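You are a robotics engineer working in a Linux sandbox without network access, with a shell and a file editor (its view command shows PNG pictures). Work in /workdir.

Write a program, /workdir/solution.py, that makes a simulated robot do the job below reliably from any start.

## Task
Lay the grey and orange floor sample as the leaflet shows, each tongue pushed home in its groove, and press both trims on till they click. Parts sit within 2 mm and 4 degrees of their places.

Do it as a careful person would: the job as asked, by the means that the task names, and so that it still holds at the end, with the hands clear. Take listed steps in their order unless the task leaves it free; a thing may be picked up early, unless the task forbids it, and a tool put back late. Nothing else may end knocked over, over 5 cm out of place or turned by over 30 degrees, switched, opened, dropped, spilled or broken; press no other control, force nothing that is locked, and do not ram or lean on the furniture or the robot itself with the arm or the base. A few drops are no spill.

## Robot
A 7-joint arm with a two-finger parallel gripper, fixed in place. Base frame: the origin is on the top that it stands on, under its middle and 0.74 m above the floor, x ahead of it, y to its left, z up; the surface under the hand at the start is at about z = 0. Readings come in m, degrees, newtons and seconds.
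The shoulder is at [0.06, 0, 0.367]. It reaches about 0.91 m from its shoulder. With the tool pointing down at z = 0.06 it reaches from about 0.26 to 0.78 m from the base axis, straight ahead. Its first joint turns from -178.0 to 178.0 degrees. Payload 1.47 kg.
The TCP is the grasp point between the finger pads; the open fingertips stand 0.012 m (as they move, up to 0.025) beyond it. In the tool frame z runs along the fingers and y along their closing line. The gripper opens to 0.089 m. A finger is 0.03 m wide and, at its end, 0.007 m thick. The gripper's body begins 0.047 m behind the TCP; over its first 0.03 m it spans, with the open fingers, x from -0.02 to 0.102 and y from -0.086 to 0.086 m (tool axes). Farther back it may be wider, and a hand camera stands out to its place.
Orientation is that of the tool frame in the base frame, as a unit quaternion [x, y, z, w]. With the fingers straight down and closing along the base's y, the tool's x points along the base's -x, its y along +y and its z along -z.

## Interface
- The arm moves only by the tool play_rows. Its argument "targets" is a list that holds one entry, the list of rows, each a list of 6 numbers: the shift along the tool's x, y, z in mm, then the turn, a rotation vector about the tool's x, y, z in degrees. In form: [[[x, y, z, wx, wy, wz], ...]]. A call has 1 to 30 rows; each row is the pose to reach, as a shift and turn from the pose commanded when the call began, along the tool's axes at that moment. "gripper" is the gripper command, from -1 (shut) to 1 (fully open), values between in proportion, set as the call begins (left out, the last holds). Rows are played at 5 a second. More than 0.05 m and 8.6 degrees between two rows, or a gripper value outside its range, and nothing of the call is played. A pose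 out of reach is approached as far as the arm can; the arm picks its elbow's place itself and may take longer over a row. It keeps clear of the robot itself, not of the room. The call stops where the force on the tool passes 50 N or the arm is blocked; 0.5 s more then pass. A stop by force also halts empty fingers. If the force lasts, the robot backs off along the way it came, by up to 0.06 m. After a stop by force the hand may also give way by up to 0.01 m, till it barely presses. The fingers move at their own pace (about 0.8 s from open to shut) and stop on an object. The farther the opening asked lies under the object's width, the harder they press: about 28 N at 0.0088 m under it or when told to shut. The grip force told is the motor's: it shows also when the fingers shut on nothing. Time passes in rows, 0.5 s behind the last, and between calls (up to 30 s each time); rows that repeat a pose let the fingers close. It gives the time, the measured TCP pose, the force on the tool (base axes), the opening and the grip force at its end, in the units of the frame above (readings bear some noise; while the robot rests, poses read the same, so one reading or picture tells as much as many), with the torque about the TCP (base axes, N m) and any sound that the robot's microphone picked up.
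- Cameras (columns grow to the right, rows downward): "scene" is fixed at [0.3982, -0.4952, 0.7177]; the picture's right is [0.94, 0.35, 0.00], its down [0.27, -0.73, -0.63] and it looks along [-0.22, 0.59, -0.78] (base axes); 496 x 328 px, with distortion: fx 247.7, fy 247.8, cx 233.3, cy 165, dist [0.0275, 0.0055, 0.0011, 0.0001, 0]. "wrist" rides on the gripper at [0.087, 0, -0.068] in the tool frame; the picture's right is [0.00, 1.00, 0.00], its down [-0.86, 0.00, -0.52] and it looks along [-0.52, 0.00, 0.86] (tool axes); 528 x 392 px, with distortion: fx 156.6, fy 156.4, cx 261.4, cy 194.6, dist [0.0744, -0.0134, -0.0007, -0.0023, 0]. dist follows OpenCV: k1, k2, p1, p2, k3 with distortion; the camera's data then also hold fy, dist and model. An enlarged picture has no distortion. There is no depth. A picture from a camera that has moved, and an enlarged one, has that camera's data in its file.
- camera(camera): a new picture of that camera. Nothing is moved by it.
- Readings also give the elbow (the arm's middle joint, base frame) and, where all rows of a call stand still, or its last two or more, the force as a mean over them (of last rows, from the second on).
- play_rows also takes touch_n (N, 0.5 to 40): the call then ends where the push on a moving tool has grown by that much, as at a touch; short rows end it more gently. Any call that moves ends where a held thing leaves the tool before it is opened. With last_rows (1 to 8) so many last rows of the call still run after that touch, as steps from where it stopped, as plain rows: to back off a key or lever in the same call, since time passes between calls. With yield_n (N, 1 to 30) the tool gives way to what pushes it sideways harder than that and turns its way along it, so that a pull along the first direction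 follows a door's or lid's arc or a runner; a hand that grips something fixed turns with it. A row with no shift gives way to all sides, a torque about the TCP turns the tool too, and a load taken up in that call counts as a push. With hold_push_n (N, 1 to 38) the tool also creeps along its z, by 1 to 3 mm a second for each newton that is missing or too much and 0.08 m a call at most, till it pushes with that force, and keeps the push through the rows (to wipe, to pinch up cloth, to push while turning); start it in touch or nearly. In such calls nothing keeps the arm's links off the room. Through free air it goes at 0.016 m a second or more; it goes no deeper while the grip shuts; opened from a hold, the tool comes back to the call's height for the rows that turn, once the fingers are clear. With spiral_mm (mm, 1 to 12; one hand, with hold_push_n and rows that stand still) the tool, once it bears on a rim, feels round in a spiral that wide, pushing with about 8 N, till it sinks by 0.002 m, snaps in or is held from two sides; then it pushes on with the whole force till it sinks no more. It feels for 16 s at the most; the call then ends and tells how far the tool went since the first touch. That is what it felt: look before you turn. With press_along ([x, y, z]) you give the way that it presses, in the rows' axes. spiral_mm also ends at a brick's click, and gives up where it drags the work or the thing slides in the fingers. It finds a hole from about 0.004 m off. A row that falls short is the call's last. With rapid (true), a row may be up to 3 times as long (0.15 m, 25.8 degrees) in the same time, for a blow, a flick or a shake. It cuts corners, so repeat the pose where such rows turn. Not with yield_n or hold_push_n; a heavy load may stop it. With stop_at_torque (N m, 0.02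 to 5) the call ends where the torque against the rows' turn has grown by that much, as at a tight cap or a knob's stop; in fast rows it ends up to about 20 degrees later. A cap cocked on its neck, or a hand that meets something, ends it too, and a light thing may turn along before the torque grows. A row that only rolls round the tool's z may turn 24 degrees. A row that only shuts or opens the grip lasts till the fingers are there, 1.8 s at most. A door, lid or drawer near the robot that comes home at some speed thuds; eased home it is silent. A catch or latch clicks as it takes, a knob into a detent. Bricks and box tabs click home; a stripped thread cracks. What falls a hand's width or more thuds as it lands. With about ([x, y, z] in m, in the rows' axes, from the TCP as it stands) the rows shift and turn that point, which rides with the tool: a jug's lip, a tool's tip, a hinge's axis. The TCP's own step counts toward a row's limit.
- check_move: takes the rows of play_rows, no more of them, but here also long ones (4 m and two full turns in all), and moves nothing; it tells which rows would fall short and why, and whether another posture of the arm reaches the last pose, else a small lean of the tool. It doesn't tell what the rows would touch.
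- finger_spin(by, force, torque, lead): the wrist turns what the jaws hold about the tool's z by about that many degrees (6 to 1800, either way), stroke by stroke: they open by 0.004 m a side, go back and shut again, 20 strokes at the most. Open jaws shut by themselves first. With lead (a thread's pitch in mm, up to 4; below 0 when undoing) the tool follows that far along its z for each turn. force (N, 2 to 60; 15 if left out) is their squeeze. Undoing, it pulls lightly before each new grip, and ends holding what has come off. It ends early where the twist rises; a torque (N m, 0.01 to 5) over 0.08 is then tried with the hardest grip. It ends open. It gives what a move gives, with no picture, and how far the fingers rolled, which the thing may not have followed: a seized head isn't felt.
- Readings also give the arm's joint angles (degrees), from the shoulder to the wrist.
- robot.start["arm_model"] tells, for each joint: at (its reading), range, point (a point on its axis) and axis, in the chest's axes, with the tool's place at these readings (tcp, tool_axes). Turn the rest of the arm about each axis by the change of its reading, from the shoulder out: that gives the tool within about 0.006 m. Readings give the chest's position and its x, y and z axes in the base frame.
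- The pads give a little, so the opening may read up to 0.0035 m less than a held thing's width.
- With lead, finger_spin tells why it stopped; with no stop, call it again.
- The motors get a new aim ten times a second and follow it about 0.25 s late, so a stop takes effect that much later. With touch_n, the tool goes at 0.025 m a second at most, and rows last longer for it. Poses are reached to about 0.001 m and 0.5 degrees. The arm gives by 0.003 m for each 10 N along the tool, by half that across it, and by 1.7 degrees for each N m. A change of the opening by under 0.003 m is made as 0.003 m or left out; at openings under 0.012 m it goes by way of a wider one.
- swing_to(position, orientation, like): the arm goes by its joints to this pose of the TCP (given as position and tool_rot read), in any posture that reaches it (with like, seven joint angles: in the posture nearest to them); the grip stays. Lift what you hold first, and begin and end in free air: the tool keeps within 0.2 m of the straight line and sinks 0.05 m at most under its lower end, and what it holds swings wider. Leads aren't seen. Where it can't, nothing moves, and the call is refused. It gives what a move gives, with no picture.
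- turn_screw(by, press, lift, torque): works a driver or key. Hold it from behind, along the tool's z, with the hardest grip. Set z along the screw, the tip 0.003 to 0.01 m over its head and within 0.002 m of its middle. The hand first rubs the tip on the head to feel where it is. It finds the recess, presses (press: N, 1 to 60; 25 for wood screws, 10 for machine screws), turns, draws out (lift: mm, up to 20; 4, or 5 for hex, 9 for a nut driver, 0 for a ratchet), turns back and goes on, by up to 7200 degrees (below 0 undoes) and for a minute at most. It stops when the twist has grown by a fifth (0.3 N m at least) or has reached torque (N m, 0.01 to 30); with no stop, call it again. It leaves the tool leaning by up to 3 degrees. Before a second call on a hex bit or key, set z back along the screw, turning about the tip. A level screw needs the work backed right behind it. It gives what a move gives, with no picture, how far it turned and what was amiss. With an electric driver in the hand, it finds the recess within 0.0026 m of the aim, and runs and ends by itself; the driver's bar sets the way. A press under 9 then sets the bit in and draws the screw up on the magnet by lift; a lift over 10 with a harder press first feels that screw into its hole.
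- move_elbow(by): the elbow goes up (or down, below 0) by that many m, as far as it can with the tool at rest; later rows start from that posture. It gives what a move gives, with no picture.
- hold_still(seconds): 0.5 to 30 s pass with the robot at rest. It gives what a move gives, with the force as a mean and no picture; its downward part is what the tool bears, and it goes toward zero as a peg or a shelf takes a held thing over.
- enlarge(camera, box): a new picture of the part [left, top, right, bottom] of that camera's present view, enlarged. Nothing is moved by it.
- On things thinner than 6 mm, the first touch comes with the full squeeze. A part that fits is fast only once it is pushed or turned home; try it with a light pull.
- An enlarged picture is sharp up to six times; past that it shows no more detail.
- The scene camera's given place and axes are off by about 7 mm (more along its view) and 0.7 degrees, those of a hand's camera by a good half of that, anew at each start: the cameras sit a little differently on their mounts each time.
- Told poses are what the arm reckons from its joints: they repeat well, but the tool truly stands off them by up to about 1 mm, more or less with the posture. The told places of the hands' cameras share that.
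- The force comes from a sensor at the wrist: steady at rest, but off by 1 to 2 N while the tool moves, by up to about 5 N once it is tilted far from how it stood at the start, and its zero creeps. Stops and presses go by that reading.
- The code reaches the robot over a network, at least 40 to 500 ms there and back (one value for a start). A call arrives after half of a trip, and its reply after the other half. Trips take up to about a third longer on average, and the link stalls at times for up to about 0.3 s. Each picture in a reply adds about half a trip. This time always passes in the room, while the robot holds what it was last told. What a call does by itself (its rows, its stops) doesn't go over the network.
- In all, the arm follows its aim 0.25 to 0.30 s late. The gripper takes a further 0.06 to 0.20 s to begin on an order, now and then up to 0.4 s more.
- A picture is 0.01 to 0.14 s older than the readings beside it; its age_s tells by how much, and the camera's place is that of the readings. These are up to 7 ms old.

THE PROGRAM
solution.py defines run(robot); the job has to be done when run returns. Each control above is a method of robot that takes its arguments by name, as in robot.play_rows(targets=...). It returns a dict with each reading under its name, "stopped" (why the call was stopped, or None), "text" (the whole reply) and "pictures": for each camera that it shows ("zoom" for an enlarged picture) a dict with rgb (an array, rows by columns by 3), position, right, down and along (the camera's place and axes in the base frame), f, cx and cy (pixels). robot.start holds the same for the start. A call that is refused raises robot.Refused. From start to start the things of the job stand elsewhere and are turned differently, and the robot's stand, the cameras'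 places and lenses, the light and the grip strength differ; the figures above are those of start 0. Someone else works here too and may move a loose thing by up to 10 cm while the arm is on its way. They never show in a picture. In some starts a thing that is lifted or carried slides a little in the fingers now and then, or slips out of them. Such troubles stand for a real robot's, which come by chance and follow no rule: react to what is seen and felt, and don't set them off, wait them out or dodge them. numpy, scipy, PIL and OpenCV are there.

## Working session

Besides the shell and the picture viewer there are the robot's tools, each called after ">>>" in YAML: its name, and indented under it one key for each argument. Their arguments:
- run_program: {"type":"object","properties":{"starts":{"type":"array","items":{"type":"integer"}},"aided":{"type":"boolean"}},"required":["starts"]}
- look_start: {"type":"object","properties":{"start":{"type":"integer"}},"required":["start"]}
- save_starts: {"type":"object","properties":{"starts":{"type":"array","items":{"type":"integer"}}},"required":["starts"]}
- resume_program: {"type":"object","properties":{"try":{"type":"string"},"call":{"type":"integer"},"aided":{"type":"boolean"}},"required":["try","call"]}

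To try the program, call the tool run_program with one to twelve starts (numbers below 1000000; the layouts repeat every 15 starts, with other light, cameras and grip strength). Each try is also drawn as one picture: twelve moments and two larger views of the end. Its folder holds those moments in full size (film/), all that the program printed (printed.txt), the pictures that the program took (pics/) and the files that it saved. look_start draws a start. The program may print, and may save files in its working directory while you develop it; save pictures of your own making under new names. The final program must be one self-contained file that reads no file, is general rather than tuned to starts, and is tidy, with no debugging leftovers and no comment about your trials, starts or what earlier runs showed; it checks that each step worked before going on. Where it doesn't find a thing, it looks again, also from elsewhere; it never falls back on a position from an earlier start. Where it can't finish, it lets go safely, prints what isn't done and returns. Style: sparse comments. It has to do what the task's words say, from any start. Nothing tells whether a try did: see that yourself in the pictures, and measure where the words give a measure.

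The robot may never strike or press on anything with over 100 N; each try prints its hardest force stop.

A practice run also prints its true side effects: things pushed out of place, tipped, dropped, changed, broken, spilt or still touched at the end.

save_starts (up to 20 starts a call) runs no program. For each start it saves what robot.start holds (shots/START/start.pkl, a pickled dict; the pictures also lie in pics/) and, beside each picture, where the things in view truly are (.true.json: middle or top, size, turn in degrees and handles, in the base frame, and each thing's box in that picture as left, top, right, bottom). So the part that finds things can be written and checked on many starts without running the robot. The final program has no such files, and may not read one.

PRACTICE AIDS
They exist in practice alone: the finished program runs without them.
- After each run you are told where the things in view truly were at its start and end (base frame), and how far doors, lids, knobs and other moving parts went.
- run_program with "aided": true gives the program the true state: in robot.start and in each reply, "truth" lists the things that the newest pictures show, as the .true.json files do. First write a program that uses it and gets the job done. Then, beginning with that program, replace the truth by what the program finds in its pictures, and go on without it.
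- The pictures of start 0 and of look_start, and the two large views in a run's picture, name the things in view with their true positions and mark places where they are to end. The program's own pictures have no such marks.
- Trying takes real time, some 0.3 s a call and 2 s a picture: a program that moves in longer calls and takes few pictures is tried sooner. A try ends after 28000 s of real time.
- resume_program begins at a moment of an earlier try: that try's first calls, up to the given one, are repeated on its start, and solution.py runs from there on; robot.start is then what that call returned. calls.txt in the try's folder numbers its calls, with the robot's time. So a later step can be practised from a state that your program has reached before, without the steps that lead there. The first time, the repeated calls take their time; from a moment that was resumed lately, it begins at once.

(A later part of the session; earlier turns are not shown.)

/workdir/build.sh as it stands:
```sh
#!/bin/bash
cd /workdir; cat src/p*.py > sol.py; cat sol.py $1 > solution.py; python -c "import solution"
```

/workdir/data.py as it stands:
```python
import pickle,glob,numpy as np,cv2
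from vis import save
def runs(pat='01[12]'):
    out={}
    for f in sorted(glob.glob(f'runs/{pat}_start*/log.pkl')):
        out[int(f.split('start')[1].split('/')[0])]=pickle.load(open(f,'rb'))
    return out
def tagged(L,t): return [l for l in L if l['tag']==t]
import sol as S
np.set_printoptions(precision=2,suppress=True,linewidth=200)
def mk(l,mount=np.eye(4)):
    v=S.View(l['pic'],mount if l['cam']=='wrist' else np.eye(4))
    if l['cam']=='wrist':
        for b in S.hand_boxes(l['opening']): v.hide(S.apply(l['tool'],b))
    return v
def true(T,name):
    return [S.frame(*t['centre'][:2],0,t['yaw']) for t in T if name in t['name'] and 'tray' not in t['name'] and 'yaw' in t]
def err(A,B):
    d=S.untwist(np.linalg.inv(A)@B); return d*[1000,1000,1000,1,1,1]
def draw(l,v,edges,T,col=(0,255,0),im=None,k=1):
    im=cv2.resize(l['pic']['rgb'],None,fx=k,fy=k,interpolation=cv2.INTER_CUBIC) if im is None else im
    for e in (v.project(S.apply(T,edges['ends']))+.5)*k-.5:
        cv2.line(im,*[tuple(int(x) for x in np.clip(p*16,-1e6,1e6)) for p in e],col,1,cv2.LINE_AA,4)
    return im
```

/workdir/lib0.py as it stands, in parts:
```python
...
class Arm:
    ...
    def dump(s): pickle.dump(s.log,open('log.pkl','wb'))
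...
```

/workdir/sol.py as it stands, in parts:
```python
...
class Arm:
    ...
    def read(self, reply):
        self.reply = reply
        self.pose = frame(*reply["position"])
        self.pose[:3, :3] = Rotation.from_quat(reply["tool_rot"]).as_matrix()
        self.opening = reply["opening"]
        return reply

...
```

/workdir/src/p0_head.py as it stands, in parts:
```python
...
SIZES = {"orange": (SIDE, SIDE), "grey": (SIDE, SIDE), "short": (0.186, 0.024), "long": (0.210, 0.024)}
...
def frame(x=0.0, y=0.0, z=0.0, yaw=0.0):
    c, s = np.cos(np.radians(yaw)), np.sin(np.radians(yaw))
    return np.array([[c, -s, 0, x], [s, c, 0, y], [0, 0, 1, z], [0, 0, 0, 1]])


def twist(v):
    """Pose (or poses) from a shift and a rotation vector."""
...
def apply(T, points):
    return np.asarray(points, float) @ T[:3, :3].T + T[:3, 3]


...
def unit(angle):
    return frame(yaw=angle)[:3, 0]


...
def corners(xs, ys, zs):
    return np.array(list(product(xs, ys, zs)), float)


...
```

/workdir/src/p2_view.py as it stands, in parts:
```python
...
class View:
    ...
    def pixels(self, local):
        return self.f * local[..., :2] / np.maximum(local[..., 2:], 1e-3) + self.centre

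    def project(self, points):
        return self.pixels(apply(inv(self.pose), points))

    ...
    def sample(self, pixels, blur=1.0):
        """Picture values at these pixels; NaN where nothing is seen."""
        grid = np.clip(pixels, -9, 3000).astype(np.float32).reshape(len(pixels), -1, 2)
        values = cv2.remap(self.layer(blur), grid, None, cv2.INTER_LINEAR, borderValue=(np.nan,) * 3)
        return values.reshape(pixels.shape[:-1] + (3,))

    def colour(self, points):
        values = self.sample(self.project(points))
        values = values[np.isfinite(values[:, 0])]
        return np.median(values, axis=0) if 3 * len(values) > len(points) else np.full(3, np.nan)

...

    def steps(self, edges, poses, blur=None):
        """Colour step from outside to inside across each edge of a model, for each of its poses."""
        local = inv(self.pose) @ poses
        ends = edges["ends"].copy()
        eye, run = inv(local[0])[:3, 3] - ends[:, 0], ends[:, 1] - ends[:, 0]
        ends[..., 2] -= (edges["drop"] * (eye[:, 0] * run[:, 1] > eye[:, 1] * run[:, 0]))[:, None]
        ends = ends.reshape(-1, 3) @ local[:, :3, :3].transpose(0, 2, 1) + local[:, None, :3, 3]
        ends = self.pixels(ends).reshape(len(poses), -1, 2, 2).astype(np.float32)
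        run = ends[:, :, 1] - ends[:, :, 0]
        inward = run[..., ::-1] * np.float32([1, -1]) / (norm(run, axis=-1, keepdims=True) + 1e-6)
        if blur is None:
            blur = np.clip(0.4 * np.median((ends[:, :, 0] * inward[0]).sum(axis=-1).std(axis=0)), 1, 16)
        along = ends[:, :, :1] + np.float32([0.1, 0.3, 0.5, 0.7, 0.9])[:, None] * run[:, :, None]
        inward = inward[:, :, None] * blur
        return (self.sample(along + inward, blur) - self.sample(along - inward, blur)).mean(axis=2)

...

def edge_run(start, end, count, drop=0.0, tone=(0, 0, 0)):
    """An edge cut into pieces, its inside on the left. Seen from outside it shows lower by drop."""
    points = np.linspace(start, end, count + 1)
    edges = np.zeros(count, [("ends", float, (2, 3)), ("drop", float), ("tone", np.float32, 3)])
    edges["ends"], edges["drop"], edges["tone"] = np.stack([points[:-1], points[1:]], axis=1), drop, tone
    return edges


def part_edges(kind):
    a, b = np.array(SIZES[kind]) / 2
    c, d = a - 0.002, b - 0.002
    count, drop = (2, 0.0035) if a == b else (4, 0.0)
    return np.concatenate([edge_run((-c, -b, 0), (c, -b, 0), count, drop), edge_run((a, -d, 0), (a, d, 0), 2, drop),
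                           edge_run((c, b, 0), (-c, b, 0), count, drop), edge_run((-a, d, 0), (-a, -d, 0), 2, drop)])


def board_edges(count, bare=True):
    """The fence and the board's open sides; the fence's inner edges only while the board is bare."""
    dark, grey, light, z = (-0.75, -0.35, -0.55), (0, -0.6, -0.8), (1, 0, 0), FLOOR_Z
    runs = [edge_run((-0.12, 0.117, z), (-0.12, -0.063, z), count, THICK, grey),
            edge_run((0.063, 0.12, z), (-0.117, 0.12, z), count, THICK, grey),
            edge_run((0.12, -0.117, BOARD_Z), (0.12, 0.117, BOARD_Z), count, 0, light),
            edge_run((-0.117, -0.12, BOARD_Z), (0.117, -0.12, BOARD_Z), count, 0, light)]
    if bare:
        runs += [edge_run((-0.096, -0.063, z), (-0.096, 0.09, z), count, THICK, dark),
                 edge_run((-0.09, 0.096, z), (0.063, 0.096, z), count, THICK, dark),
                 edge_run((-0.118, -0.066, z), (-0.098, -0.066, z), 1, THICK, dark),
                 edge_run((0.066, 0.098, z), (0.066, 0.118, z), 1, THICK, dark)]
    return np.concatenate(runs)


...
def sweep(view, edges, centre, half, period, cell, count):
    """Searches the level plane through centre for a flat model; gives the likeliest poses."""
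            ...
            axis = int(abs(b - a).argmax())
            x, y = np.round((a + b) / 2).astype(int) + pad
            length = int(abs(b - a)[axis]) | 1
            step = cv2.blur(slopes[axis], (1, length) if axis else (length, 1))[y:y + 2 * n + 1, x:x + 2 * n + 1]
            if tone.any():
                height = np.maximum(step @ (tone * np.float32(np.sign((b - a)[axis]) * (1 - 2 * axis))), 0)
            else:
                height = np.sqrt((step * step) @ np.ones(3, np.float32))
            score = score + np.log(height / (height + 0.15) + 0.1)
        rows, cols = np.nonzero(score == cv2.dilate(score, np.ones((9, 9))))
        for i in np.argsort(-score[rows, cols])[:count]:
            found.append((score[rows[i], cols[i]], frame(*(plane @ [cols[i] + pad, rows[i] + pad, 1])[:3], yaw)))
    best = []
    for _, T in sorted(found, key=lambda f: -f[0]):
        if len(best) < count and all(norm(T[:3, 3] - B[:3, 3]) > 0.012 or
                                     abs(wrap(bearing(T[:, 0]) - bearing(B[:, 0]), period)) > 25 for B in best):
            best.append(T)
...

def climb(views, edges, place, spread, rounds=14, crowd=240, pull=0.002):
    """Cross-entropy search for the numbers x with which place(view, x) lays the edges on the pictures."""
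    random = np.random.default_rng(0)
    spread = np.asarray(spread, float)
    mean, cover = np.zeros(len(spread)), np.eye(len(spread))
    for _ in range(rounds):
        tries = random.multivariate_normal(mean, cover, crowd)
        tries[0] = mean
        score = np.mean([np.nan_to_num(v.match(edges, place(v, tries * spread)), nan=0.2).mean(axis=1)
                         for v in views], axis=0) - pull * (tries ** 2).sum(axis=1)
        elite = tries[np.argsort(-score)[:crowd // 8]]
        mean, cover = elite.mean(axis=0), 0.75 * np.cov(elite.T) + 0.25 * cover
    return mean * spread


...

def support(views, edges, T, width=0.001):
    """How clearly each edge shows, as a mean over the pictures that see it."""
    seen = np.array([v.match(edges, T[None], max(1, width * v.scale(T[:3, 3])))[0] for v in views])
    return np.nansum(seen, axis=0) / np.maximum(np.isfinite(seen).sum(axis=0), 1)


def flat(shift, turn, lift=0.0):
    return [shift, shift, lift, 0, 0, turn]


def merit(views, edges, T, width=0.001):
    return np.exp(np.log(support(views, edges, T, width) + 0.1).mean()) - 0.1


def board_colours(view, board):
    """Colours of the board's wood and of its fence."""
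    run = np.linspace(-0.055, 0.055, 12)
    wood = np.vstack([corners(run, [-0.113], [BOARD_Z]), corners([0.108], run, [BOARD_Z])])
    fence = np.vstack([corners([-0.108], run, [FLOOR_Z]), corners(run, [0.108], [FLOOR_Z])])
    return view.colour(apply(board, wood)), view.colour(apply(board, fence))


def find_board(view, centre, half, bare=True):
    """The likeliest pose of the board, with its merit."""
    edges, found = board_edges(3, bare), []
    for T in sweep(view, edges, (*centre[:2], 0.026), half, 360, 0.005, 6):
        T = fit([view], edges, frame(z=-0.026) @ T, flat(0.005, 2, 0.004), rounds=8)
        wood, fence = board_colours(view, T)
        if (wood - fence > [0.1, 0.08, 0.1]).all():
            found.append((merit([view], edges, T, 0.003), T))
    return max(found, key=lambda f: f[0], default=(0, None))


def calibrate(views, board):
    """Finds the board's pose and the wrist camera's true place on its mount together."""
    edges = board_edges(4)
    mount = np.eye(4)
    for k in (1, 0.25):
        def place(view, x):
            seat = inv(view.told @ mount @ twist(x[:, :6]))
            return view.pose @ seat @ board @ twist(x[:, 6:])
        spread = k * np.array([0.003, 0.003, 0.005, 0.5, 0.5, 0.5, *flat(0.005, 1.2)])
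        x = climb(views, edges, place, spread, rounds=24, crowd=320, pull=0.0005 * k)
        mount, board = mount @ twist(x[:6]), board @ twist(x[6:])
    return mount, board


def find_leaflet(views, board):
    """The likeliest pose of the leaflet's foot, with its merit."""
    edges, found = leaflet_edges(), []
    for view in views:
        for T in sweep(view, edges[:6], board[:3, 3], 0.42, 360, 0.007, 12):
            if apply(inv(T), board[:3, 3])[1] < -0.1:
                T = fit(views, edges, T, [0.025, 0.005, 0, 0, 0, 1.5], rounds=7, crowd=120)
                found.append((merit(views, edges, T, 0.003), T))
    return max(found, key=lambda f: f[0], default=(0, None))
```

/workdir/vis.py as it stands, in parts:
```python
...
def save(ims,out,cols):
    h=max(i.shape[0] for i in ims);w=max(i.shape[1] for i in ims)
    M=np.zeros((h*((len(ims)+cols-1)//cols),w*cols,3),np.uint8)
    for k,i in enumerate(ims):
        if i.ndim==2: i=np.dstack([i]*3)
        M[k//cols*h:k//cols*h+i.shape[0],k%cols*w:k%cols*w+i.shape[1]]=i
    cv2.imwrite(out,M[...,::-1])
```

```bash
cd /workdir && python - <<'E'
p='src/p2_view.py'; s=open(p).read()
a=s.index('    def steps(self, edges, poses'); b=s.index('def edge_run(')
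s=s[:a]+'''    def lines(self, edges, poses):
        """End pixels of a model's edges at each of its poses, and their inward normals."""
        local = inv(self.pose) @ poses
        ends = edges["ends"].copy()
        eye, run = inv(local[0])[:3, 3] - ends[:, 0], ends[:, 1] - ends[:, 0]
        ends[..., 2] -= (edges["drop"] * (eye[:, 0] * run[:, 1] > eye[:, 1] * run[:, 0]))[:, None]
        ends = ends.reshape(-1, 3) @ local[:, :3, :3].transpose(0, 2, 1) + local[:, None, :3, 3]
        ends = self.pixels(ends).reshape(len(poses), -1, 2, 2)
        run = ends[:, :, 1] - ends[:, :, 0]
        return ends, run[..., ::-1] * [1, -1] / (norm(run, axis=-1, keepdims=True) + 1e-6)

    def steps(self, ends, inward, tone, blur):
        """Size of the colour step across each line, counted along tone where that is not zero."""
        along = ends[:, :, :1] + np.linspace(0.06, 0.94, 7)[:, None] * (ends[:, :, 1:] - ends[:, :, :1])
        side = inward[:, :, None] * blur
        step = (self.sample(along + side, blur) - self.sample(along - side, blur)).mean(axis=2)
        return np.where(tone.any(axis=-1), np.maximum((step * tone).sum(axis=-1), 0), norm(step, axis=-1))

    def match(self, edges, poses, blur=None):
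        """From 0 to 1, how clearly each edge shows at each pose; NaN where it is out of sight."""
        ends, inward = self.lines(edges, poses)
        if blur is None:
            blur = np.clip(0.4 * np.median((ends[:, :, 0] * inward[0]).sum(axis=-1).std(axis=0)), 1, 16)
        return clearness(self.steps(ends, inward, edges["tone"], blur))

    def marks(self, edges, T, reach):
        """For each edge: a pixel on the clearest step nearby, the normal, and a weight."""
        ends, inward = self.lines(edges, T[None])
        offsets = np.linspace(-reach, reach, 25)
        size = self.steps(ends + offsets[:, None, None, None] * inward[:, :, None], inward, edges["tone"], 1)
        size = np.where(np.isfinite(size).all(axis=0), size, 0)
        peak = size.argmax(axis=0)
        near = np.maximum(size - 0.75 * size.max(axis=0), 1e-9) * (abs(offsets[:, None] - offsets[peak]) < 1.5)
        shift = offsets @ near / near.sum(axis=0)
        weight = clearness(size.max(axis=0)) ** 2 * (peak % 24 != 0)
        return ends[0].mean(axis=1) + shift[:, None] * inward[0], inward[0], weight


def clearness(step):
    return step / (step + 0.15)


'''+s[b:]
s=s.replace("score = score + np.log(height / (height + 0.15) + 0.1)","score = score + np.log(clearness(height) + 0.1)")
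a=s.index('def climb('); b=s.index('def support(')
s=s[:a]+'''def climb(views, edges, guess, spread, rounds=9, crowd=240):
    """Cross-entropy search near guess; spread is the doubt along and about the model's own axes."""
    random = np.random.default_rng(0)
    mean, cover = np.zeros(6), np.eye(6)
    for _ in range(rounds):
        tries = random.multivariate_normal(mean, cover, crowd)
        tries[0] = mean
        poses = guess @ twist(tries * spread)
        score = np.mean([np.nan_to_num(v.match(edges, poses), nan=0.2).mean(axis=1) for v in views], axis=0)
        elite = tries[np.argsort(0.002 * (tries ** 2).sum(axis=1) - score)[:crowd // 10]]
        mean, cover = elite.mean(axis=0), 0.75 * np.cov(elite.T) + 0.25 * cover
    return guess @ twist(mean * spread)


def polish(views, edges, poses, place, spread):
    """Robust least squares for the x with which place(view, x) meets the edges seen near poses."""
    spread = np.asarray(spread, float)
    x, probes = np.zeros(len(spread)), np.vstack([np.zeros(len(spread)), 0.01 * np.eye(len(spread))])
    for reach in (4.0, 3.0, 2.5):
        marks = [view.marks(edges, T, reach) for view, T in zip(views, poses)]
        weight = np.concatenate([m[2] for m in marks])
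        for _ in range(5):
            misses = np.hstack([((view.lines(edges, place(view, (x + probes) * spread))[0].mean(axis=2) - pixel)
                                 * normal).sum(axis=-1) for view, (pixel, normal, _) in zip(views, marks)])
            miss, slope = misses[0], (misses[1:] - misses[0]) / 0.01
            typical = max(0.5, 2 * np.median(np.r_[0, abs(miss[weight > 0.02])]))
            trust = slope * weight / (1 + (miss / typical) ** 2)
            x = x - np.linalg.solve(trust @ slope.T + 0.1 * np.eye(len(x)), trust @ miss + 0.1 * x)
        poses = [place(view, x * spread) for view in views]
    return x * spread


def fit(views, edges, guess, spread):
    rough = climb(views, edges, guess, spread)
    return guess @ twist(polish(views, edges, [rough] * len(views), lambda view, x: guess @ twist(x), spread))


'''+s[b:]
a=s.index('def calibrate('); b=s.index('def find_leaflet(')
s=s[:a]+'''def calibrate(views, board):
    """Finds the wrist camera's true seat on its mount and the board's pose together."""
    def place(view, x):
        return view.pose @ inv(view.told @ twist(x[..., :6])) @ board @ twist(x[..., 6:])

    edges = board_edges(6)
    poses = [climb([view], edges, board, [0.004, 0.004, 0.003, 0.2, 0.2, 0.8]) for view in views]
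    x = polish(views, edges, poses, place, [0.003, 0.003, 0.005, 0.5, 0.5, 0.5, *flat(0.01, 2)])
    return twist(x[:6]), board @ twist(x[6:])


'''+s[b:]
s=s.replace("T = fit([view], edges, frame(z=-0.026) @ T, flat(0.005, 2, 0.004), rounds=8)","T = climb([view], edges, frame(z=-0.026) @ T, flat(0.005, 2, 0.004))")
s=s.replace("T = fit(views, edges, T, [0.025, 0.005, 0, 0, 0, 1.5], rounds=7, crowd=120)","T = climb(views, edges, T, [0.025, 0.005, 0, 0, 0, 1.5], 7, 120)")
open(p,'w').write(s)
E
sed -i '/least_squares/d' src/p0_head.py; ./build.sh gather.py; cat > t5.py <<'E'
from data import *
import time
for s,(L,T) in runs().items():
    B=true(T,'board')[0]; out=[]
    P=S.find_board(mk(tagged(L,'highboard')[0]),B[:3,3],.1)[1]; P[2,3]=0
    LL=tagged(L,'highboard')+tagged(L,'lowboard')
    V=[mk(l) for l in LL]
    t2=time.time(); M,C=S.calibrate(V,P); t3=time.time()
    M2,C2=S.calibrate(V[:3]+V[4:5],P)
    V=[mk(l,M) for l in LL]
    E=S.board_edges(6)
    e=np.array([err(C,S.fit([v],E,C,S.flat(.002,.5,.001))) for v in V])
    e2=np.array([err(C,S.fit([v],S.board_edges(6,False),C,S.flat(.002,.5,.0005))) for v in V])
    print(s,err(B,C)[[0,1,5]],'mount',err(np.eye(4),M),'d',err(M,M2)[:3],'merit',round(S.merit(V,E,C),2),'rms',np.sqrt((e**2).mean(0))[[0,1,2,5]],np.abs(e2).max(0)[[0,1,2,5]],round(t3-t2,1))
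    pickle.dump((M,C),open(f'v/cal{s}.pkl','wb'))
E
python t5.py
```

```text
16 [-0.35 -0.79 -0.55] mount [-1.97  2.09  0.94  0.07  0.2   0.47] d [0.38 1.36 0.44] merit 0.59 rms [0.28 0.6  0.28 0.06] [0.39 0.5  0.68 0.09] 0.6
18 [-0.32  0.3  -0.49] mount [-0.56  0.87 -1.4   0.32  0.09  0.21] d [-0.59 -0.73 -0.82] merit 0.58 rms [0.28 0.18 0.35 0.04] [1.12 1.05 1.32 0.15] 0.5
15 [ 0.09 -0.09  0.19] mount [-1.17  1.25  0.19 -0.09 -0.39 -0.16] d [0. 0. 0.] merit 0.58 rms [0.08 0.15 0.15 0.01] [0.27 0.31 0.64 0.04] 0.2
17 [-0.75  0.24  0.13] mount [ 0.14 -0.46 -6.27  0.07  0.42 -0.1 ] d [0.2  0.76 0.27] merit 0.59 rms [0.48 0.17 0.39 0.04] [1.12 0.54 0.74 0.09] 0.6
19 [-0.3   0.4   0.02] mount [-0.26 -1.58 -3.31 -0.18  0.41 -0.02] d [-0.53 -0.03 -0.06] merit 0.61 rms [0.14 0.15 0.42 0.09] [0.72 0.85 0.9  0.09] 0.5
24 [0.5  0.99 0.24] mount [ 1.99 -1.28  3.24 -0.14 -0.2  -0.75] d [-1.3   0.11 -0.43] merit 0.57 rms [0.2  0.26 0.58 0.05] [1.03 2.06 1.17 0.07] 0.5
25 [-0.89  0.87  1.77] mount [ 1.53 -0.32 -1.7   0.07  0.12 -1.68] d [-2.49 -1.44 -0.64] merit 0.61 rms [0.23 0.89 0.65 0.09] [0.46 0.67 0.62 0.16] 0.5
27 [ 1.31 -0.84  0.15] mount [-1.9   3.76 -2.99  0.09  0.43  0.77] d [1.16 2.01 0.26] merit 0.57 rms [0.68 0.61 0.84 0.08] [0.51 0.83 0.71 0.12] 0.5
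29 [-0.61 -0.31 -0.2 ] mount [ 0.05 -4.96 -6.23 -0.57  0.08  0.95] d [0.96 0.27 0.41] merit 0.59 rms [0.25 0.15 0.37 0.05] [0.68 0.57 0.61 0.13] 0.5
7 [-1.16  0.02 -0.09] mount [-1.42 -2.68  2.36 -0.29 -0.11 -0.03] d [ 0.83 -0.25 -0.18] merit 0.58 rms [0.19 0.2  0.24 0.05] [0.86 0.55 0.98 0.07] 0.6
8 [-0.93  1.12 -0.53] mount [-4.16 -5.27 -3.89 -0.27  0.35  0.14] d [-0.1   0.35 -0.08] merit 0.6 rms [0.23 0.22 0.35 0.02] [1.02 0.54 0.76 0.13] 0.6
```

```bash
cd /workdir && cat >> src/p2_view.py <<'E'
def face_colour(view, kind, T):
    a, b = np.array(SIZES[kind]) / 2 - 0.005
    return view.colour(apply(T, corners(np.linspace(-a, a, 9), np.linspace(-b, b, 5), [0])))


def hole_marks(view, kind, T):
    """How much darker than the metal round it each of a trim's two holes shows."""
    ring = np.array([unit(a) for a in range(0, 360, 30)])
    holes = corners(np.array([-1, 1]) * (SIZES[kind][0] / 2 - HOLE_IN[kind]), [0], [0])
    return np.array([view.colour(apply(T, h + 0.008 * ring))[0] - view.colour(apply(T, h + 0.002 * ring))[0]
                     for h in holes])


E
sed -i 's/^TRAY_Z, /HOLE_IN = {"short": 0.018, "long": 0.015}\nTRAY_Z, /' src/p0_head.py; ./build.sh gather.py; cat > t7.py <<'E'
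from data import *
import time
def parts(T):
    out=[]
    for k,n in (('orange','orange floor'),('grey','grey floor'),('short','short edge'),('long','long edge')):
        for P in true(T,n): out.append((k,S.frame(z=.018)@P@(S.frame(.0015,-.0015) if k in('orange','grey') else S.frame(yaw=90*(k=='short')))))
    return out
if __name__=='__main__':
  for s,(L,T) in runs().items():
    M,C=pickle.load(open(f'v/cal{s}.pkl','rb')); PP=parts(T)
    wood,fence=S.board_colours(mk(tagged(L,'highboard')[0],M),C)
    for l,kinds in zip(tagged(L,'scan'),(('orange',),('grey','short','long'))):
        v=mk(l,M); c=l['pts'].mean(0)
        for kind in kinds:
            E=S.part_edges(kind); out=[]; t=time.time(); blk=kind in('orange','grey')
            for P in S.sweep(v,E,c,.2,90 if blk else 180,.002 if blk else .0025,8 if blk else 3):
                P=S.fit([v],E,P,S.flat(.002,2.5 if blk else 1))
                ok=any(k==kind and np.linalg.norm(P[:2,3]-Q[:2,3])<.005 for k,Q in PP)
                col=S.face_colour(v,kind,P)
                out.append(('*' if ok else '')+'%.2f'%S.merit([v],E,P,.0015)+('(%.2f %.2f)'%(col[1]-wood[1],(col-fence)[1:].sum()/(wood-fence)[1:].sum()) if blk else str(S.hole_marks(v,kind,P))))
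            print(s,kind,*out,'%.1fs'%(time.time()-t))
E
python t7.py
```

```text
16 orange *0.76(0.51 2.79) *0.76(0.54 3.00) *0.77(0.51 2.83) *0.77(0.55 3.01) *0.66(0.55 2.98) *0.50(0.55 2.99) 0.41(0.55 2.99) 0.48(-1.24 -2.59) 0.3s
16 grey *0.54(-0.29 -0.42) *0.52(-0.29 -0.41) 0.51(-0.28 -0.40) 0.42(-0.29 -0.42) 0.41(-0.02 0.94) 0.42(-0.25 -0.20) 0.35(-0.27 -0.27) 0.34(-0.08 0.38) 0.3s
16 short 0.58[ 0.   -0.01] 0.52[-0.  0.] 0.56[ 0. -0.] 0.6s
16 long 0.58[ 0.62 -0.02] 0.54[-0.01  0.02] 0.60[0.32 0.  ] 0.8s
18 orange *0.75(0.57 2.84) *0.74(0.52 2.46) *0.70(0.51 2.34) *0.70(0.41 1.95) *0.67(0.39 1.92) *0.72(0.55 2.81) 0.45(0.53 2.73) 0.43(0.51 2.41) 0.3s
18 grey *0.42(-0.29 -0.36) *0.43(-0.29 -0.34) *0.40(-0.29 -0.35) *0.47(-0.29 -0.35) 0.44(-0.29 -0.32) 0.40(-0.29 -0.33) 0.38(-0.26 -0.13) 0.40(-0.29 -0.30) 0.3s
18 short 0.54[0.23 0.  ] *0.64[0.33 0.56] 0.60[-0.02 -0.05] 0.6s
18 long *0.72[0.42 0.61] 0.68[ 0.05 -0.01] 0.67[0.   0.07] 0.7s
17 orange *0.76(0.56 3.09) *0.77(0.57 3.00) *0.73(0.51 2.56) *0.69(0.42 2.24) *0.71(0.42 2.17) 0.59(-0.04 0.54) 0.47(0.55 2.87) 0.45(-1.18 -2.38) 0.3s
17 grey *0.57(-0.28 -0.33) 0.47(0.00 1.00) *0.45(-0.28 -0.29) 0.39(-0.28 -0.31) 0.36(-0.26 -0.17) 0.34(-0.24 -0.10) 0.37(-0.26 -0.19) 0.32(-0.26 -0.16) 0.3s
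17 short 0.71[-0.    0.06] *0.69[1.06 1.34] 0.69[-0.  0.] 0.7s
17 long 0.72[ 0.25 -0.  ] 0.69[1.08 0.01] *0.71[0.88 1.26] 0.7s
19 orange *0.75(0.54 3.02) *0.75(0.51 2.69) *0.69(0.45 2.27) *0.72(0.37 1.93) *0.71(0.39 2.09) 0.56(0.51 2.92) 0.43(0.54 2.97) 0.44(-1.18 -2.51) 0.3s
19 grey *0.37(-0.27 -0.35) *0.46(-0.27 -0.35) *0.34(-0.27 -0.32) *0.34(-0.27 -0.33) 0.30(-0.27 -0.33) 0.27(-0.27 -0.34) 0.29(0.00 1.00) 0.27(-0.27 -0.33) 0.3s
19 short 0.41[ 0.05 -0.02] 0.46[-0.02  0.01] 0.32[0.23 0.11] 0.6s
19 long 0.50[-0.16 -0.02] 0.43[-0.03  0.04] 0.34[ 0.01 -0.06] 0.7s
24 orange *0.78(0.57 3.28) *0.77(0.56 3.19) *0.72(0.53 2.73) *0.70(0.47 2.58) *0.70(0.43 2.23) 0.49(0.54 3.14) 0.49(-1.25 -2.69) 0.49(-1.23 -2.63) 0.3s
24 grey *0.61(-0.27 -0.35) 0.38(-0.24 -0.15) *0.42(-0.28 -0.37) 0.29(-0.26 -0.22) 0.32(-0.26 -0.18) 0.38(-0.00 1.02) 0.34(-0.27 -0.34) 0.36(-0.25 -0.16) 0.3s
24 short 0.68[ 0. -0.] 0.54[ 0.  -0.1] 0.39[-0.04 -0.06] 0.5s
24 long *0.72[0.79 0.92] 0.71[ 0.18 -0.  ] 0.71[0.01 0.05] 0.7s
25 orange *0.78(0.58 3.04) *0.78(0.60 3.26) *0.72(0.46 2.31) *0.75(0.58 2.90) *0.71(0.47 2.45) 0.50(0.59 3.05) *0.52(0.58 3.22) *0.75(0.59 3.23) 0.3s
25 grey *0.49(-0.28 -0.29) *0.52(-0.28 -0.30) *0.41(-0.28 -0.30) 0.42(-0.27 -0.28) 0.42(0.02 1.01) 0.21(-0.26 -0.16) 0.38(-0.24 -0.09) 0.40(-0.26 -0.16) 0.3s
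25 short 0.66[-0.    0.03] 0.68[-0. -0.] *0.66[0.89 1.21] 0.6s
25 long 0.66[ 1.08 -0.01] 0.69[0.24 0.  ] *0.68[0.85 1.22] 0.7s
27 orange *0.73(0.52 2.92) *0.71(0.52 2.64) *0.68(0.37 1.97) *0.69(0.39 2.03) *0.38(0.48 2.44) *0.71(0.52 2.92) *0.70(0.53 2.93) 0.42(-1.19 -2.45) 0.3s
27 grey 0.48(0.01 1.03) *0.35(-0.26 -0.32) *0.44(-0.26 -0.32) *0.37(-0.26 -0.33) 0.30(-0.23 -0.16) 0.38(-0.23 -0.12) 0.38(-0.23 -0.17) 0.33(-0.24 -0.17) 0.3s
27 short *0.67[0.47 0.43] 0.64[-0. -0.] 0.61[-0.    0.09] 0.6s
27 long *0.69[0.55 0.57] 0.66[ 0.07 -0.  ] 0.66[-0.    0.04] 0.7s
29 orange *0.77(0.58 3.91) *0.73(0.56 3.48) *0.73(0.58 3.88) *0.74(0.52 3.47) *0.74(0.52 3.42) 0.51(0.57 3.83) 0.48(0.58 3.86) 0.46(0.55 3.80) 0.3s
29 grey *0.42(-0.25 -0.53) *0.52(-0.24 -0.51) 0.49(-0.24 -0.49) *0.40(-0.24 -0.51) 0.33(-0.22 -0.28) 0.32(-0.21 -0.27) 0.36(-0.22 -0.29) 0.32(-0.22 -0.30) 0.3s
29 short 0.29[  nan -0.19] 0.34[ 0.03 -0.01] 0.31[-0.13  0.03] 0.6s
29 long 0.33[-0.03 -0.01] 0.31[-0.    0.22] 0.29[0.02 0.06] 0.7s
7 orange *0.78(0.60 3.45) *0.77(0.58 3.53) *0.70(0.47 2.49) *0.70(0.42 2.30) *0.70(0.40 2.24) *0.52(0.58 3.35) 0.44(0.58 3.53) 0.47(0.59 3.39) 0.3s
7 grey *0.41(-0.25 -0.36) *0.41(-0.26 -0.37) *0.32(-0.25 -0.35) *0.35(-0.25 -0.35) 0.27(-0.25 -0.34) 0.33(0.03 1.15) 0.30(-0.24 -0.30) 0.26(-0.23 -0.14) 0.3s
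7 short 0.32[ 0.01 -0.15] 0.33[ nan 0.47] 0.32[-0.06  0.  ] 0.6s
7 long 0.33[-0.05 -0.02] 0.29[-0.   -0.02] 0.26[-0.01  0.06] 0.8s
8 orange *0.77(0.55 2.77) *0.75(0.52 2.45) *0.70(0.46 2.11) *0.71(0.41 1.99) *0.71(0.39 1.85) 0.44(0.53 2.73) *0.69(0.51 2.42) *0.46(0.53 2.74) 0.3s
8 grey 0.52(-0.01 0.90) *0.40(-0.29 -0.24) *0.47(-0.29 -0.24) 0.34(-0.28 -0.14) 0.40(-0.27 -0.10) *0.30(-0.28 -0.22) 0.36(-0.28 -0.14) 0.32(-0.27 -0.13) 0.3s
8 short 0.42[-0.15  0.  ] 0.25[ 0.86 -0.02] 0.35[-0.04 -0.01] 0.6s
8 long 0.31[0.02  nan] 0.28[-0.07 -0.  ] 0.23[ 0.02 -0.01] 0.7s
```

```bash
cd /workdir && cat > t8.py <<'E'
from t7 import *
def top(l,v,T,half,n=150):
    t=np.linspace(-half,half,n); u,w=np.meshgrid(t,-t)
    uv=v.project(S.apply(T,np.stack([u,w,0*u],-1))).astype(np.float32)
    return cv2.remap(l['pic']['rgb'],uv,None,cv2.INTER_CUBIC)
if __name__=='__main__':
  ims=[]
  for s,(L,T) in runs().items():
    if s==15: continue
    M,C=pickle.load(open(f'v/cal{s}.pkl','rb')); PP=parts(T)
    for l in tagged(L,'part'):
        t=l['thing']
        if 'grey' in t['name']:
            k,P=parts([t])[0]; im=top(l,mk(l,M),P,.045,230); g=200/np.percentile(im,99); ims.append(np.clip(im*g,0,255).astype(np.uint8))
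  save(ims,'v/a.png',8)
E
python t8.py
```

```text
(no output)
```

View /workdir/v/a.png

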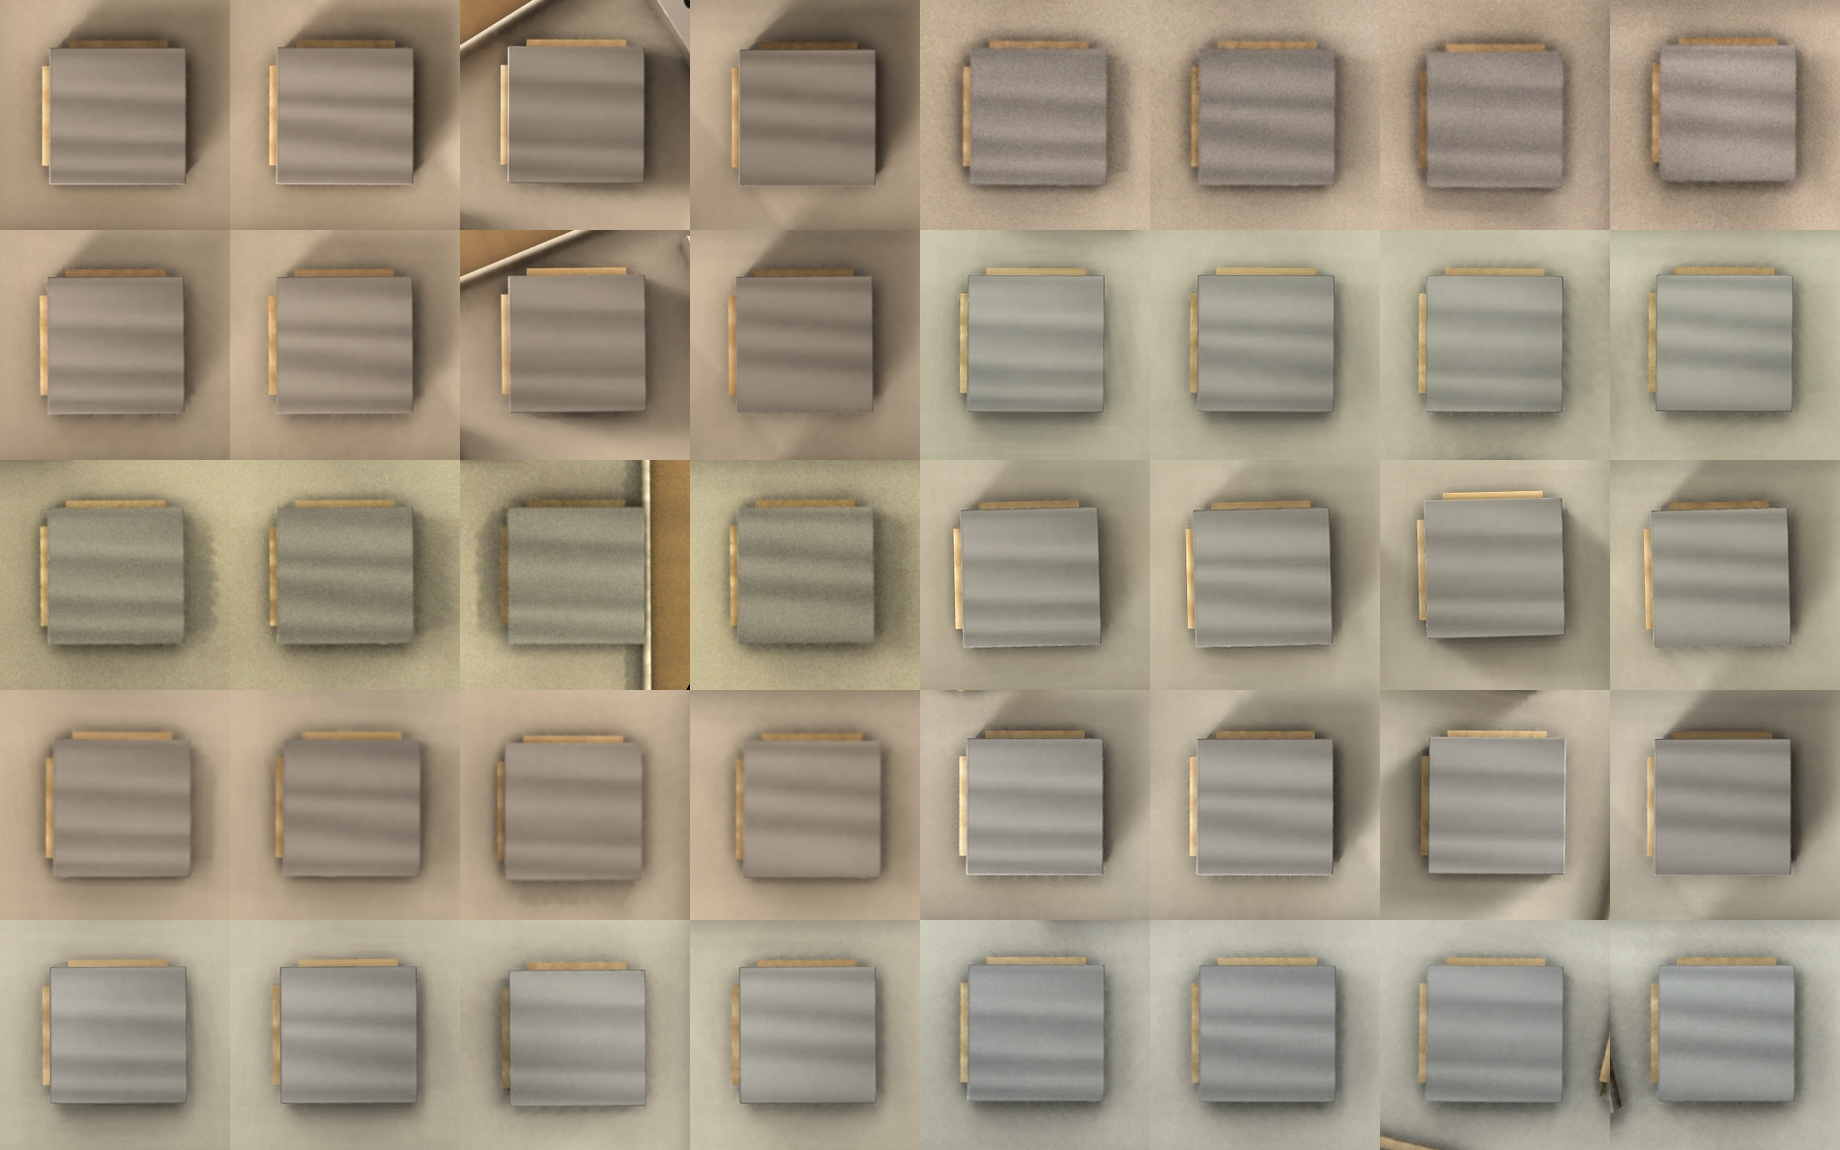

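```bash
cd /workdir && python - <<'E'
p='src/p2_view.py'; s=open(p).read()
a=s.index('def part_edges('); b=s.index('def board_edges(')
s=s[:a]+'''def box_edges(a, b, inset, counts, drop=0.0, tone=(0, 0, 0), x=0.0):
    """The -y, +x, +y and -x sides of a level rectangle."""
    c, d = a - inset, b - inset
    return np.concatenate([edge_run((x - c, -b, 0), (x + c, -b, 0), counts[0], drop, tone),
                           edge_run((x + a, -d, 0), (x + a, d, 0), counts[1], drop, tone),
                           edge_run((x + c, b, 0), (x - c, b, 0), counts[0], drop, tone),
                           edge_run((x - a, d, 0), (x - a, -d, 0), counts[1], drop, tone)])


def part_edges(kind):
    a, b = np.array(SIZES[kind]) / 2
    if kind in TONES:
        return box_edges(a, b, 0.002, (2, 2), 0.0035, TONES[kind])
    holes = [box_edges(0.0034, 0.0034, 0.0016, (1, 1), 0, (-1, 0, 0), s * HOLES[kind]) for s in (-1, 1)]
    return np.concatenate([box_edges(a, b, 0.002, (4, 2))] + holes)


'''+s[b:]
s=s.replace("holes = corners(np.array([-1, 1]) * (SIZES[kind][0] / 2 - HOLE_IN[kind]), [0], [0])","holes = corners((-HOLES[kind], HOLES[kind]), [0], [0])")
open(p,'w').write(s)
p='src/p0_head.py'; s=open(p).read()
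s=s.replace('HOLE_IN = {"short": 0.018, "long": 0.015}','HOLES = {"short": 0.075, "long": 0.090}\nTONES = {"orange": (0, 1.0, 0.2), "grey": (0, -1.5, -3.0)}')
open(p,'w').write(s)
E
./build.sh gather.py; sed -i 's/8 if blk else 3/7 if blk else 2/; s/.002 if blk else .0025/.002/' t7.py; python t7.py | grep -v orange
```

```text
16 grey *0.64(-0.28 -0.41) *0.55(-0.29 -0.41) *0.60(-0.29 -0.42) 0.35(-0.13 0.11) 0.35(-0.37 -0.65) 0.26(-0.35 -0.59) 0.30(-0.13 0.12) 0.2s
16 short *0.65[0.61 0.86] 0.31[0.03 0.97] 1.3s
16 long *0.65[0.62 0.98] 0.42[0.57 0.4 ] 1.8s
18 grey *0.60(-0.29 -0.36) *0.56(-0.29 -0.35) *0.55(-0.29 -0.34) *0.53(-0.29 -0.35) 0.23(-0.14 0.13) 0.26(-0.15 0.13) 0.19(-0.16 0.10) 0.3s
18 short *0.64[0.34 0.56] 0.46[0.11 0.59] 1.2s
18 long *0.72[0.43 0.6 ] 0.34[0.44 0.02] 1.5s
17 grey *0.57(-0.27 -0.29) *0.58(-0.29 -0.33) *0.53(-0.28 -0.29) *0.56(-0.28 -0.31) 0.17(-0.14 0.17) 0.35(-0.10 0.32) 0.25(-0.12 0.30) 0.2s
17 short *0.76[1.11 1.33] 0.36[0.9  0.45] 1.2s
17 long *0.75[0.89 1.26] 0.49[1.1  0.01] 1.5s
19 grey *0.54(-0.27 -0.32) *0.55(-0.27 -0.35) *0.49(-0.27 -0.33) *0.56(-0.27 -0.35) 0.27(-0.14 0.14) 0.30(-0.14 0.12) 0.24(-0.11 0.25) 0.3s
19 short 0.25[0.29 0.35] 0.24[0.35 0.39] 1.4s
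19 long *0.32[1.06 1.35] 0.28[0.33 0.29] 1.7s
24 grey *0.65(-0.27 -0.35) *0.54(-0.28 -0.37) *0.53(-0.27 -0.33) *0.53(-0.28 -0.36) 0.39(-0.15 0.14) 0.30(-0.27 -0.31) 0.29(-0.11 0.29) 0.3s
24 short 0.35[0.28 0.94] 0.37[0.9  0.09] 1.3s
24 long *0.75[0.81 0.93] 0.32[0.87 0.32] 1.7s
25 grey *0.57(-0.27 -0.28) *0.61(-0.28 -0.29) *0.54(-0.28 -0.30) *0.60(-0.28 -0.30) 0.36(-0.14 0.18) 0.33(-0.27 -0.26) 0.29(-0.13 0.19) 0.3s
25 short *0.73[1.04 1.21] 0.39[0.13 1.16] 1.3s
25 long *0.74[0.9  1.15] 0.39[0.08 1.12] 1.7s
27 grey *0.59(-0.26 -0.32) *0.55(-0.26 -0.33) *0.56(-0.26 -0.32) 0.32(-0.23 -0.17) 0.27(-0.35 -0.65) 0.26(-0.37 -0.72) 0.25(-0.34 -0.59) 0.3s
27 short *0.69[0.47 0.45] 0.40[0.22 0.59] 1.4s
27 long *0.72[0.56 0.59] 0.41[0.15 0.59] 1.7s
29 grey *0.61(-0.24 -0.49) *0.59(-0.24 -0.51) *0.57(-0.25 -0.53) *0.62(-0.24 -0.51) 0.19(0.02 1.11) 0.20(-0.21 -0.29) 0.22(-0.21 -0.26) 0.3s
29 short 0.25[0.14 0.23] 0.33[0.35 0.35] 1.3s
29 long 0.33[1.11 0.31] 0.33[0.45 0.43] 1.4s
7 grey *0.53(-0.25 -0.34) *0.57(-0.25 -0.36) *0.51(-0.25 -0.35) *0.54(-0.25 -0.38) 0.22(-0.22 -0.12) 0.21(-0.25 -0.33) 0.16(-0.22 -0.15) 0.2s
7 short 0.31[1.3  0.33] 0.28[0.25 0.33] 1.1s
7 long 0.32[1.3  0.32] 0.34[1.31 0.35] 1.4s
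8 grey *0.53(-0.28 -0.22) *0.53(-0.29 -0.24) *0.58(-0.29 -0.24) *0.48(-0.29 -0.23) 0.17(-0.26 -0.08) 0.29(-0.01 0.90) 0.21(-0.29 -0.24) 0.2s
8 short 0.42[1.28 0.31] 0.30[0.25 0.33] 1.2s
8 long 0.27[0.26 0.35] 0.31[0.21 0.32] 1.5s
```

```bash
cd /workdir && python - <<'E'
p='src/p2_view.py'; s=open(p).read()
a=s.index('def face_colour(')
s=s[:a]+'''def tongue_signs(view, T):
    """For a block's x and y axis: above 0 where the tongue shows on its proper side, below 0 opposite."""
    def strip(side, run):
        return view.colour(apply(T @ frame(yaw=side), corners((0.0287, 0.0293), run, [-0.0065])))

    middle, ends = np.linspace(-0.016, 0.016, 9), (-0.025, -0.0235, -0.022, 0.022, 0.0235, 0.025)
    wood = np.nan_to_num([(strip(side, middle) - strip(side, ends)) @ [0.4, 0.5, 1.0] for side in (180, 90, 0, 270)])
    return wood[:2] - wood[2:]


def find_parts(view, kind, centre, half, wood):
    """Poses and merits of the parts of a kind near centre; wood is the board's colour."""
    edges, block, found = part_edges(kind), kind in TONES, []
    for T in sweep(view, edges, centre, half, 90 if block else 180, 0.002, (8 if block else 2) if half > 0.05 else 2):
        T = fit([view], edges, T, flat(0.002, 2.5 if block else 1, 0.001))
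        a, b = np.array(SIZES[kind]) / 2 - 0.005
        redness = (view.colour(apply(T, corners(np.linspace(-a, a, 9), (-b, 0, b), [0]))) - wood)[1]
        value = merit([view], edges, T, 0.0015)
        if (redness > 0.2 if kind == "orange" else -0.6 < redness < -0.12) and value > (0.33 if kind == "grey" else 0.4):
            found.append((value, T))
    return sorted(found, key=lambda f: -f[0])


'''
open(p,'w').write(s)
E
./build.sh gather.py; cat > t9.py <<'E'
from t7 import *
rows={}
for s,(L,T) in runs().items():
    if s==15: continue
    M,C=pickle.load(open(f'v/cal{s}.pkl','rb')); PP=parts(T)
    wood,fence=S.board_colours(mk(tagged(L,'highboard')[0],M),C)
    for l in tagged(L,'part'):
        k,P=parts([l['thing']])[0]; v=mk(l,M)
        F=S.find_parts(v,k,P[:3,3],.03,wood)
        if not F: print(s,k,'none'); continue
        m,Q=F[0]; per=90 if k in S.TONES else 180
        Q=Q@S.frame(yaw=round(err(Q,P)[5]/per)*per)
        sc=mk(tagged(L,'scan')[k!='orange'],M)
        rows.setdefault(k,[]).append(np.r_[m,err(P,Q)[[0,1,2,5]],S.tongue_signs(v,Q),S.tongue_signs(sc,S.fit([sc],S.part_edges(k),Q,S.flat(.001,1))),F[1][0] if len(F)>1 else 0])
for k,r in rows.items():
    r=np.array(r); print(k,len(r),'\n min',r.min(0),'\n med',np.median(r,0),'\n max',r.max(0))
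E
python t9.py
```

```text
16 long none
16 short none
17 long none
24 long none
24 short none
25 long none
25 short none
orange 50 
 min [ 0.74 -1.34 -2.21 -0.51 -0.56  0.26  0.24  0.02  0.02  0.  ] 
 med [ 0.77  0.31 -0.24  0.36  0.13  0.35  0.35  0.16  0.13  0.41] 
 max [0.8  2.48 1.25 0.99 1.64 0.46 0.46 0.26 0.3  0.52]
grey 40 
 min [ 0.57 -1.81 -2.61 -1.   -0.58  0.27  0.29  0.12  0.09  0.  ] 
 med [ 0.63  0.32 -0.23 -0.58  0.07  0.36  0.35  0.19  0.21  0.  ] 
 max [0.69 2.76 2.86 0.47 1.42 0.44 0.6  0.32 0.3  0.  ]
long 6 
 min [ 0.52 -0.64 -1.52 -1.19 -0.32 -0.05 -0.02 -0.05 -0.04  0.  ] 
 med [ 0.72  0.36  0.44 -0.88 -0.06  0.02 -0.01 -0.02 -0.01  0.  ] 
 max [ 0.75  1.68  0.78 -0.46  0.31  0.11  0.    0.13 -0.01  0.  ]
short 7 
 min [ 0.47 -1.56 -1.06 -1.19 -0.29 -0.08 -0.02 -0.25 -0.05  0.  ] 
 med [ 0.71 -0.32 -0.59 -0.99 -0.09 -0.02 -0.01  0.   -0.    0.  ] 
 max [ 0.76  1.04  1.59 -0.41  0.38  0.1   0.01  0.06  0.    0.  ]
```

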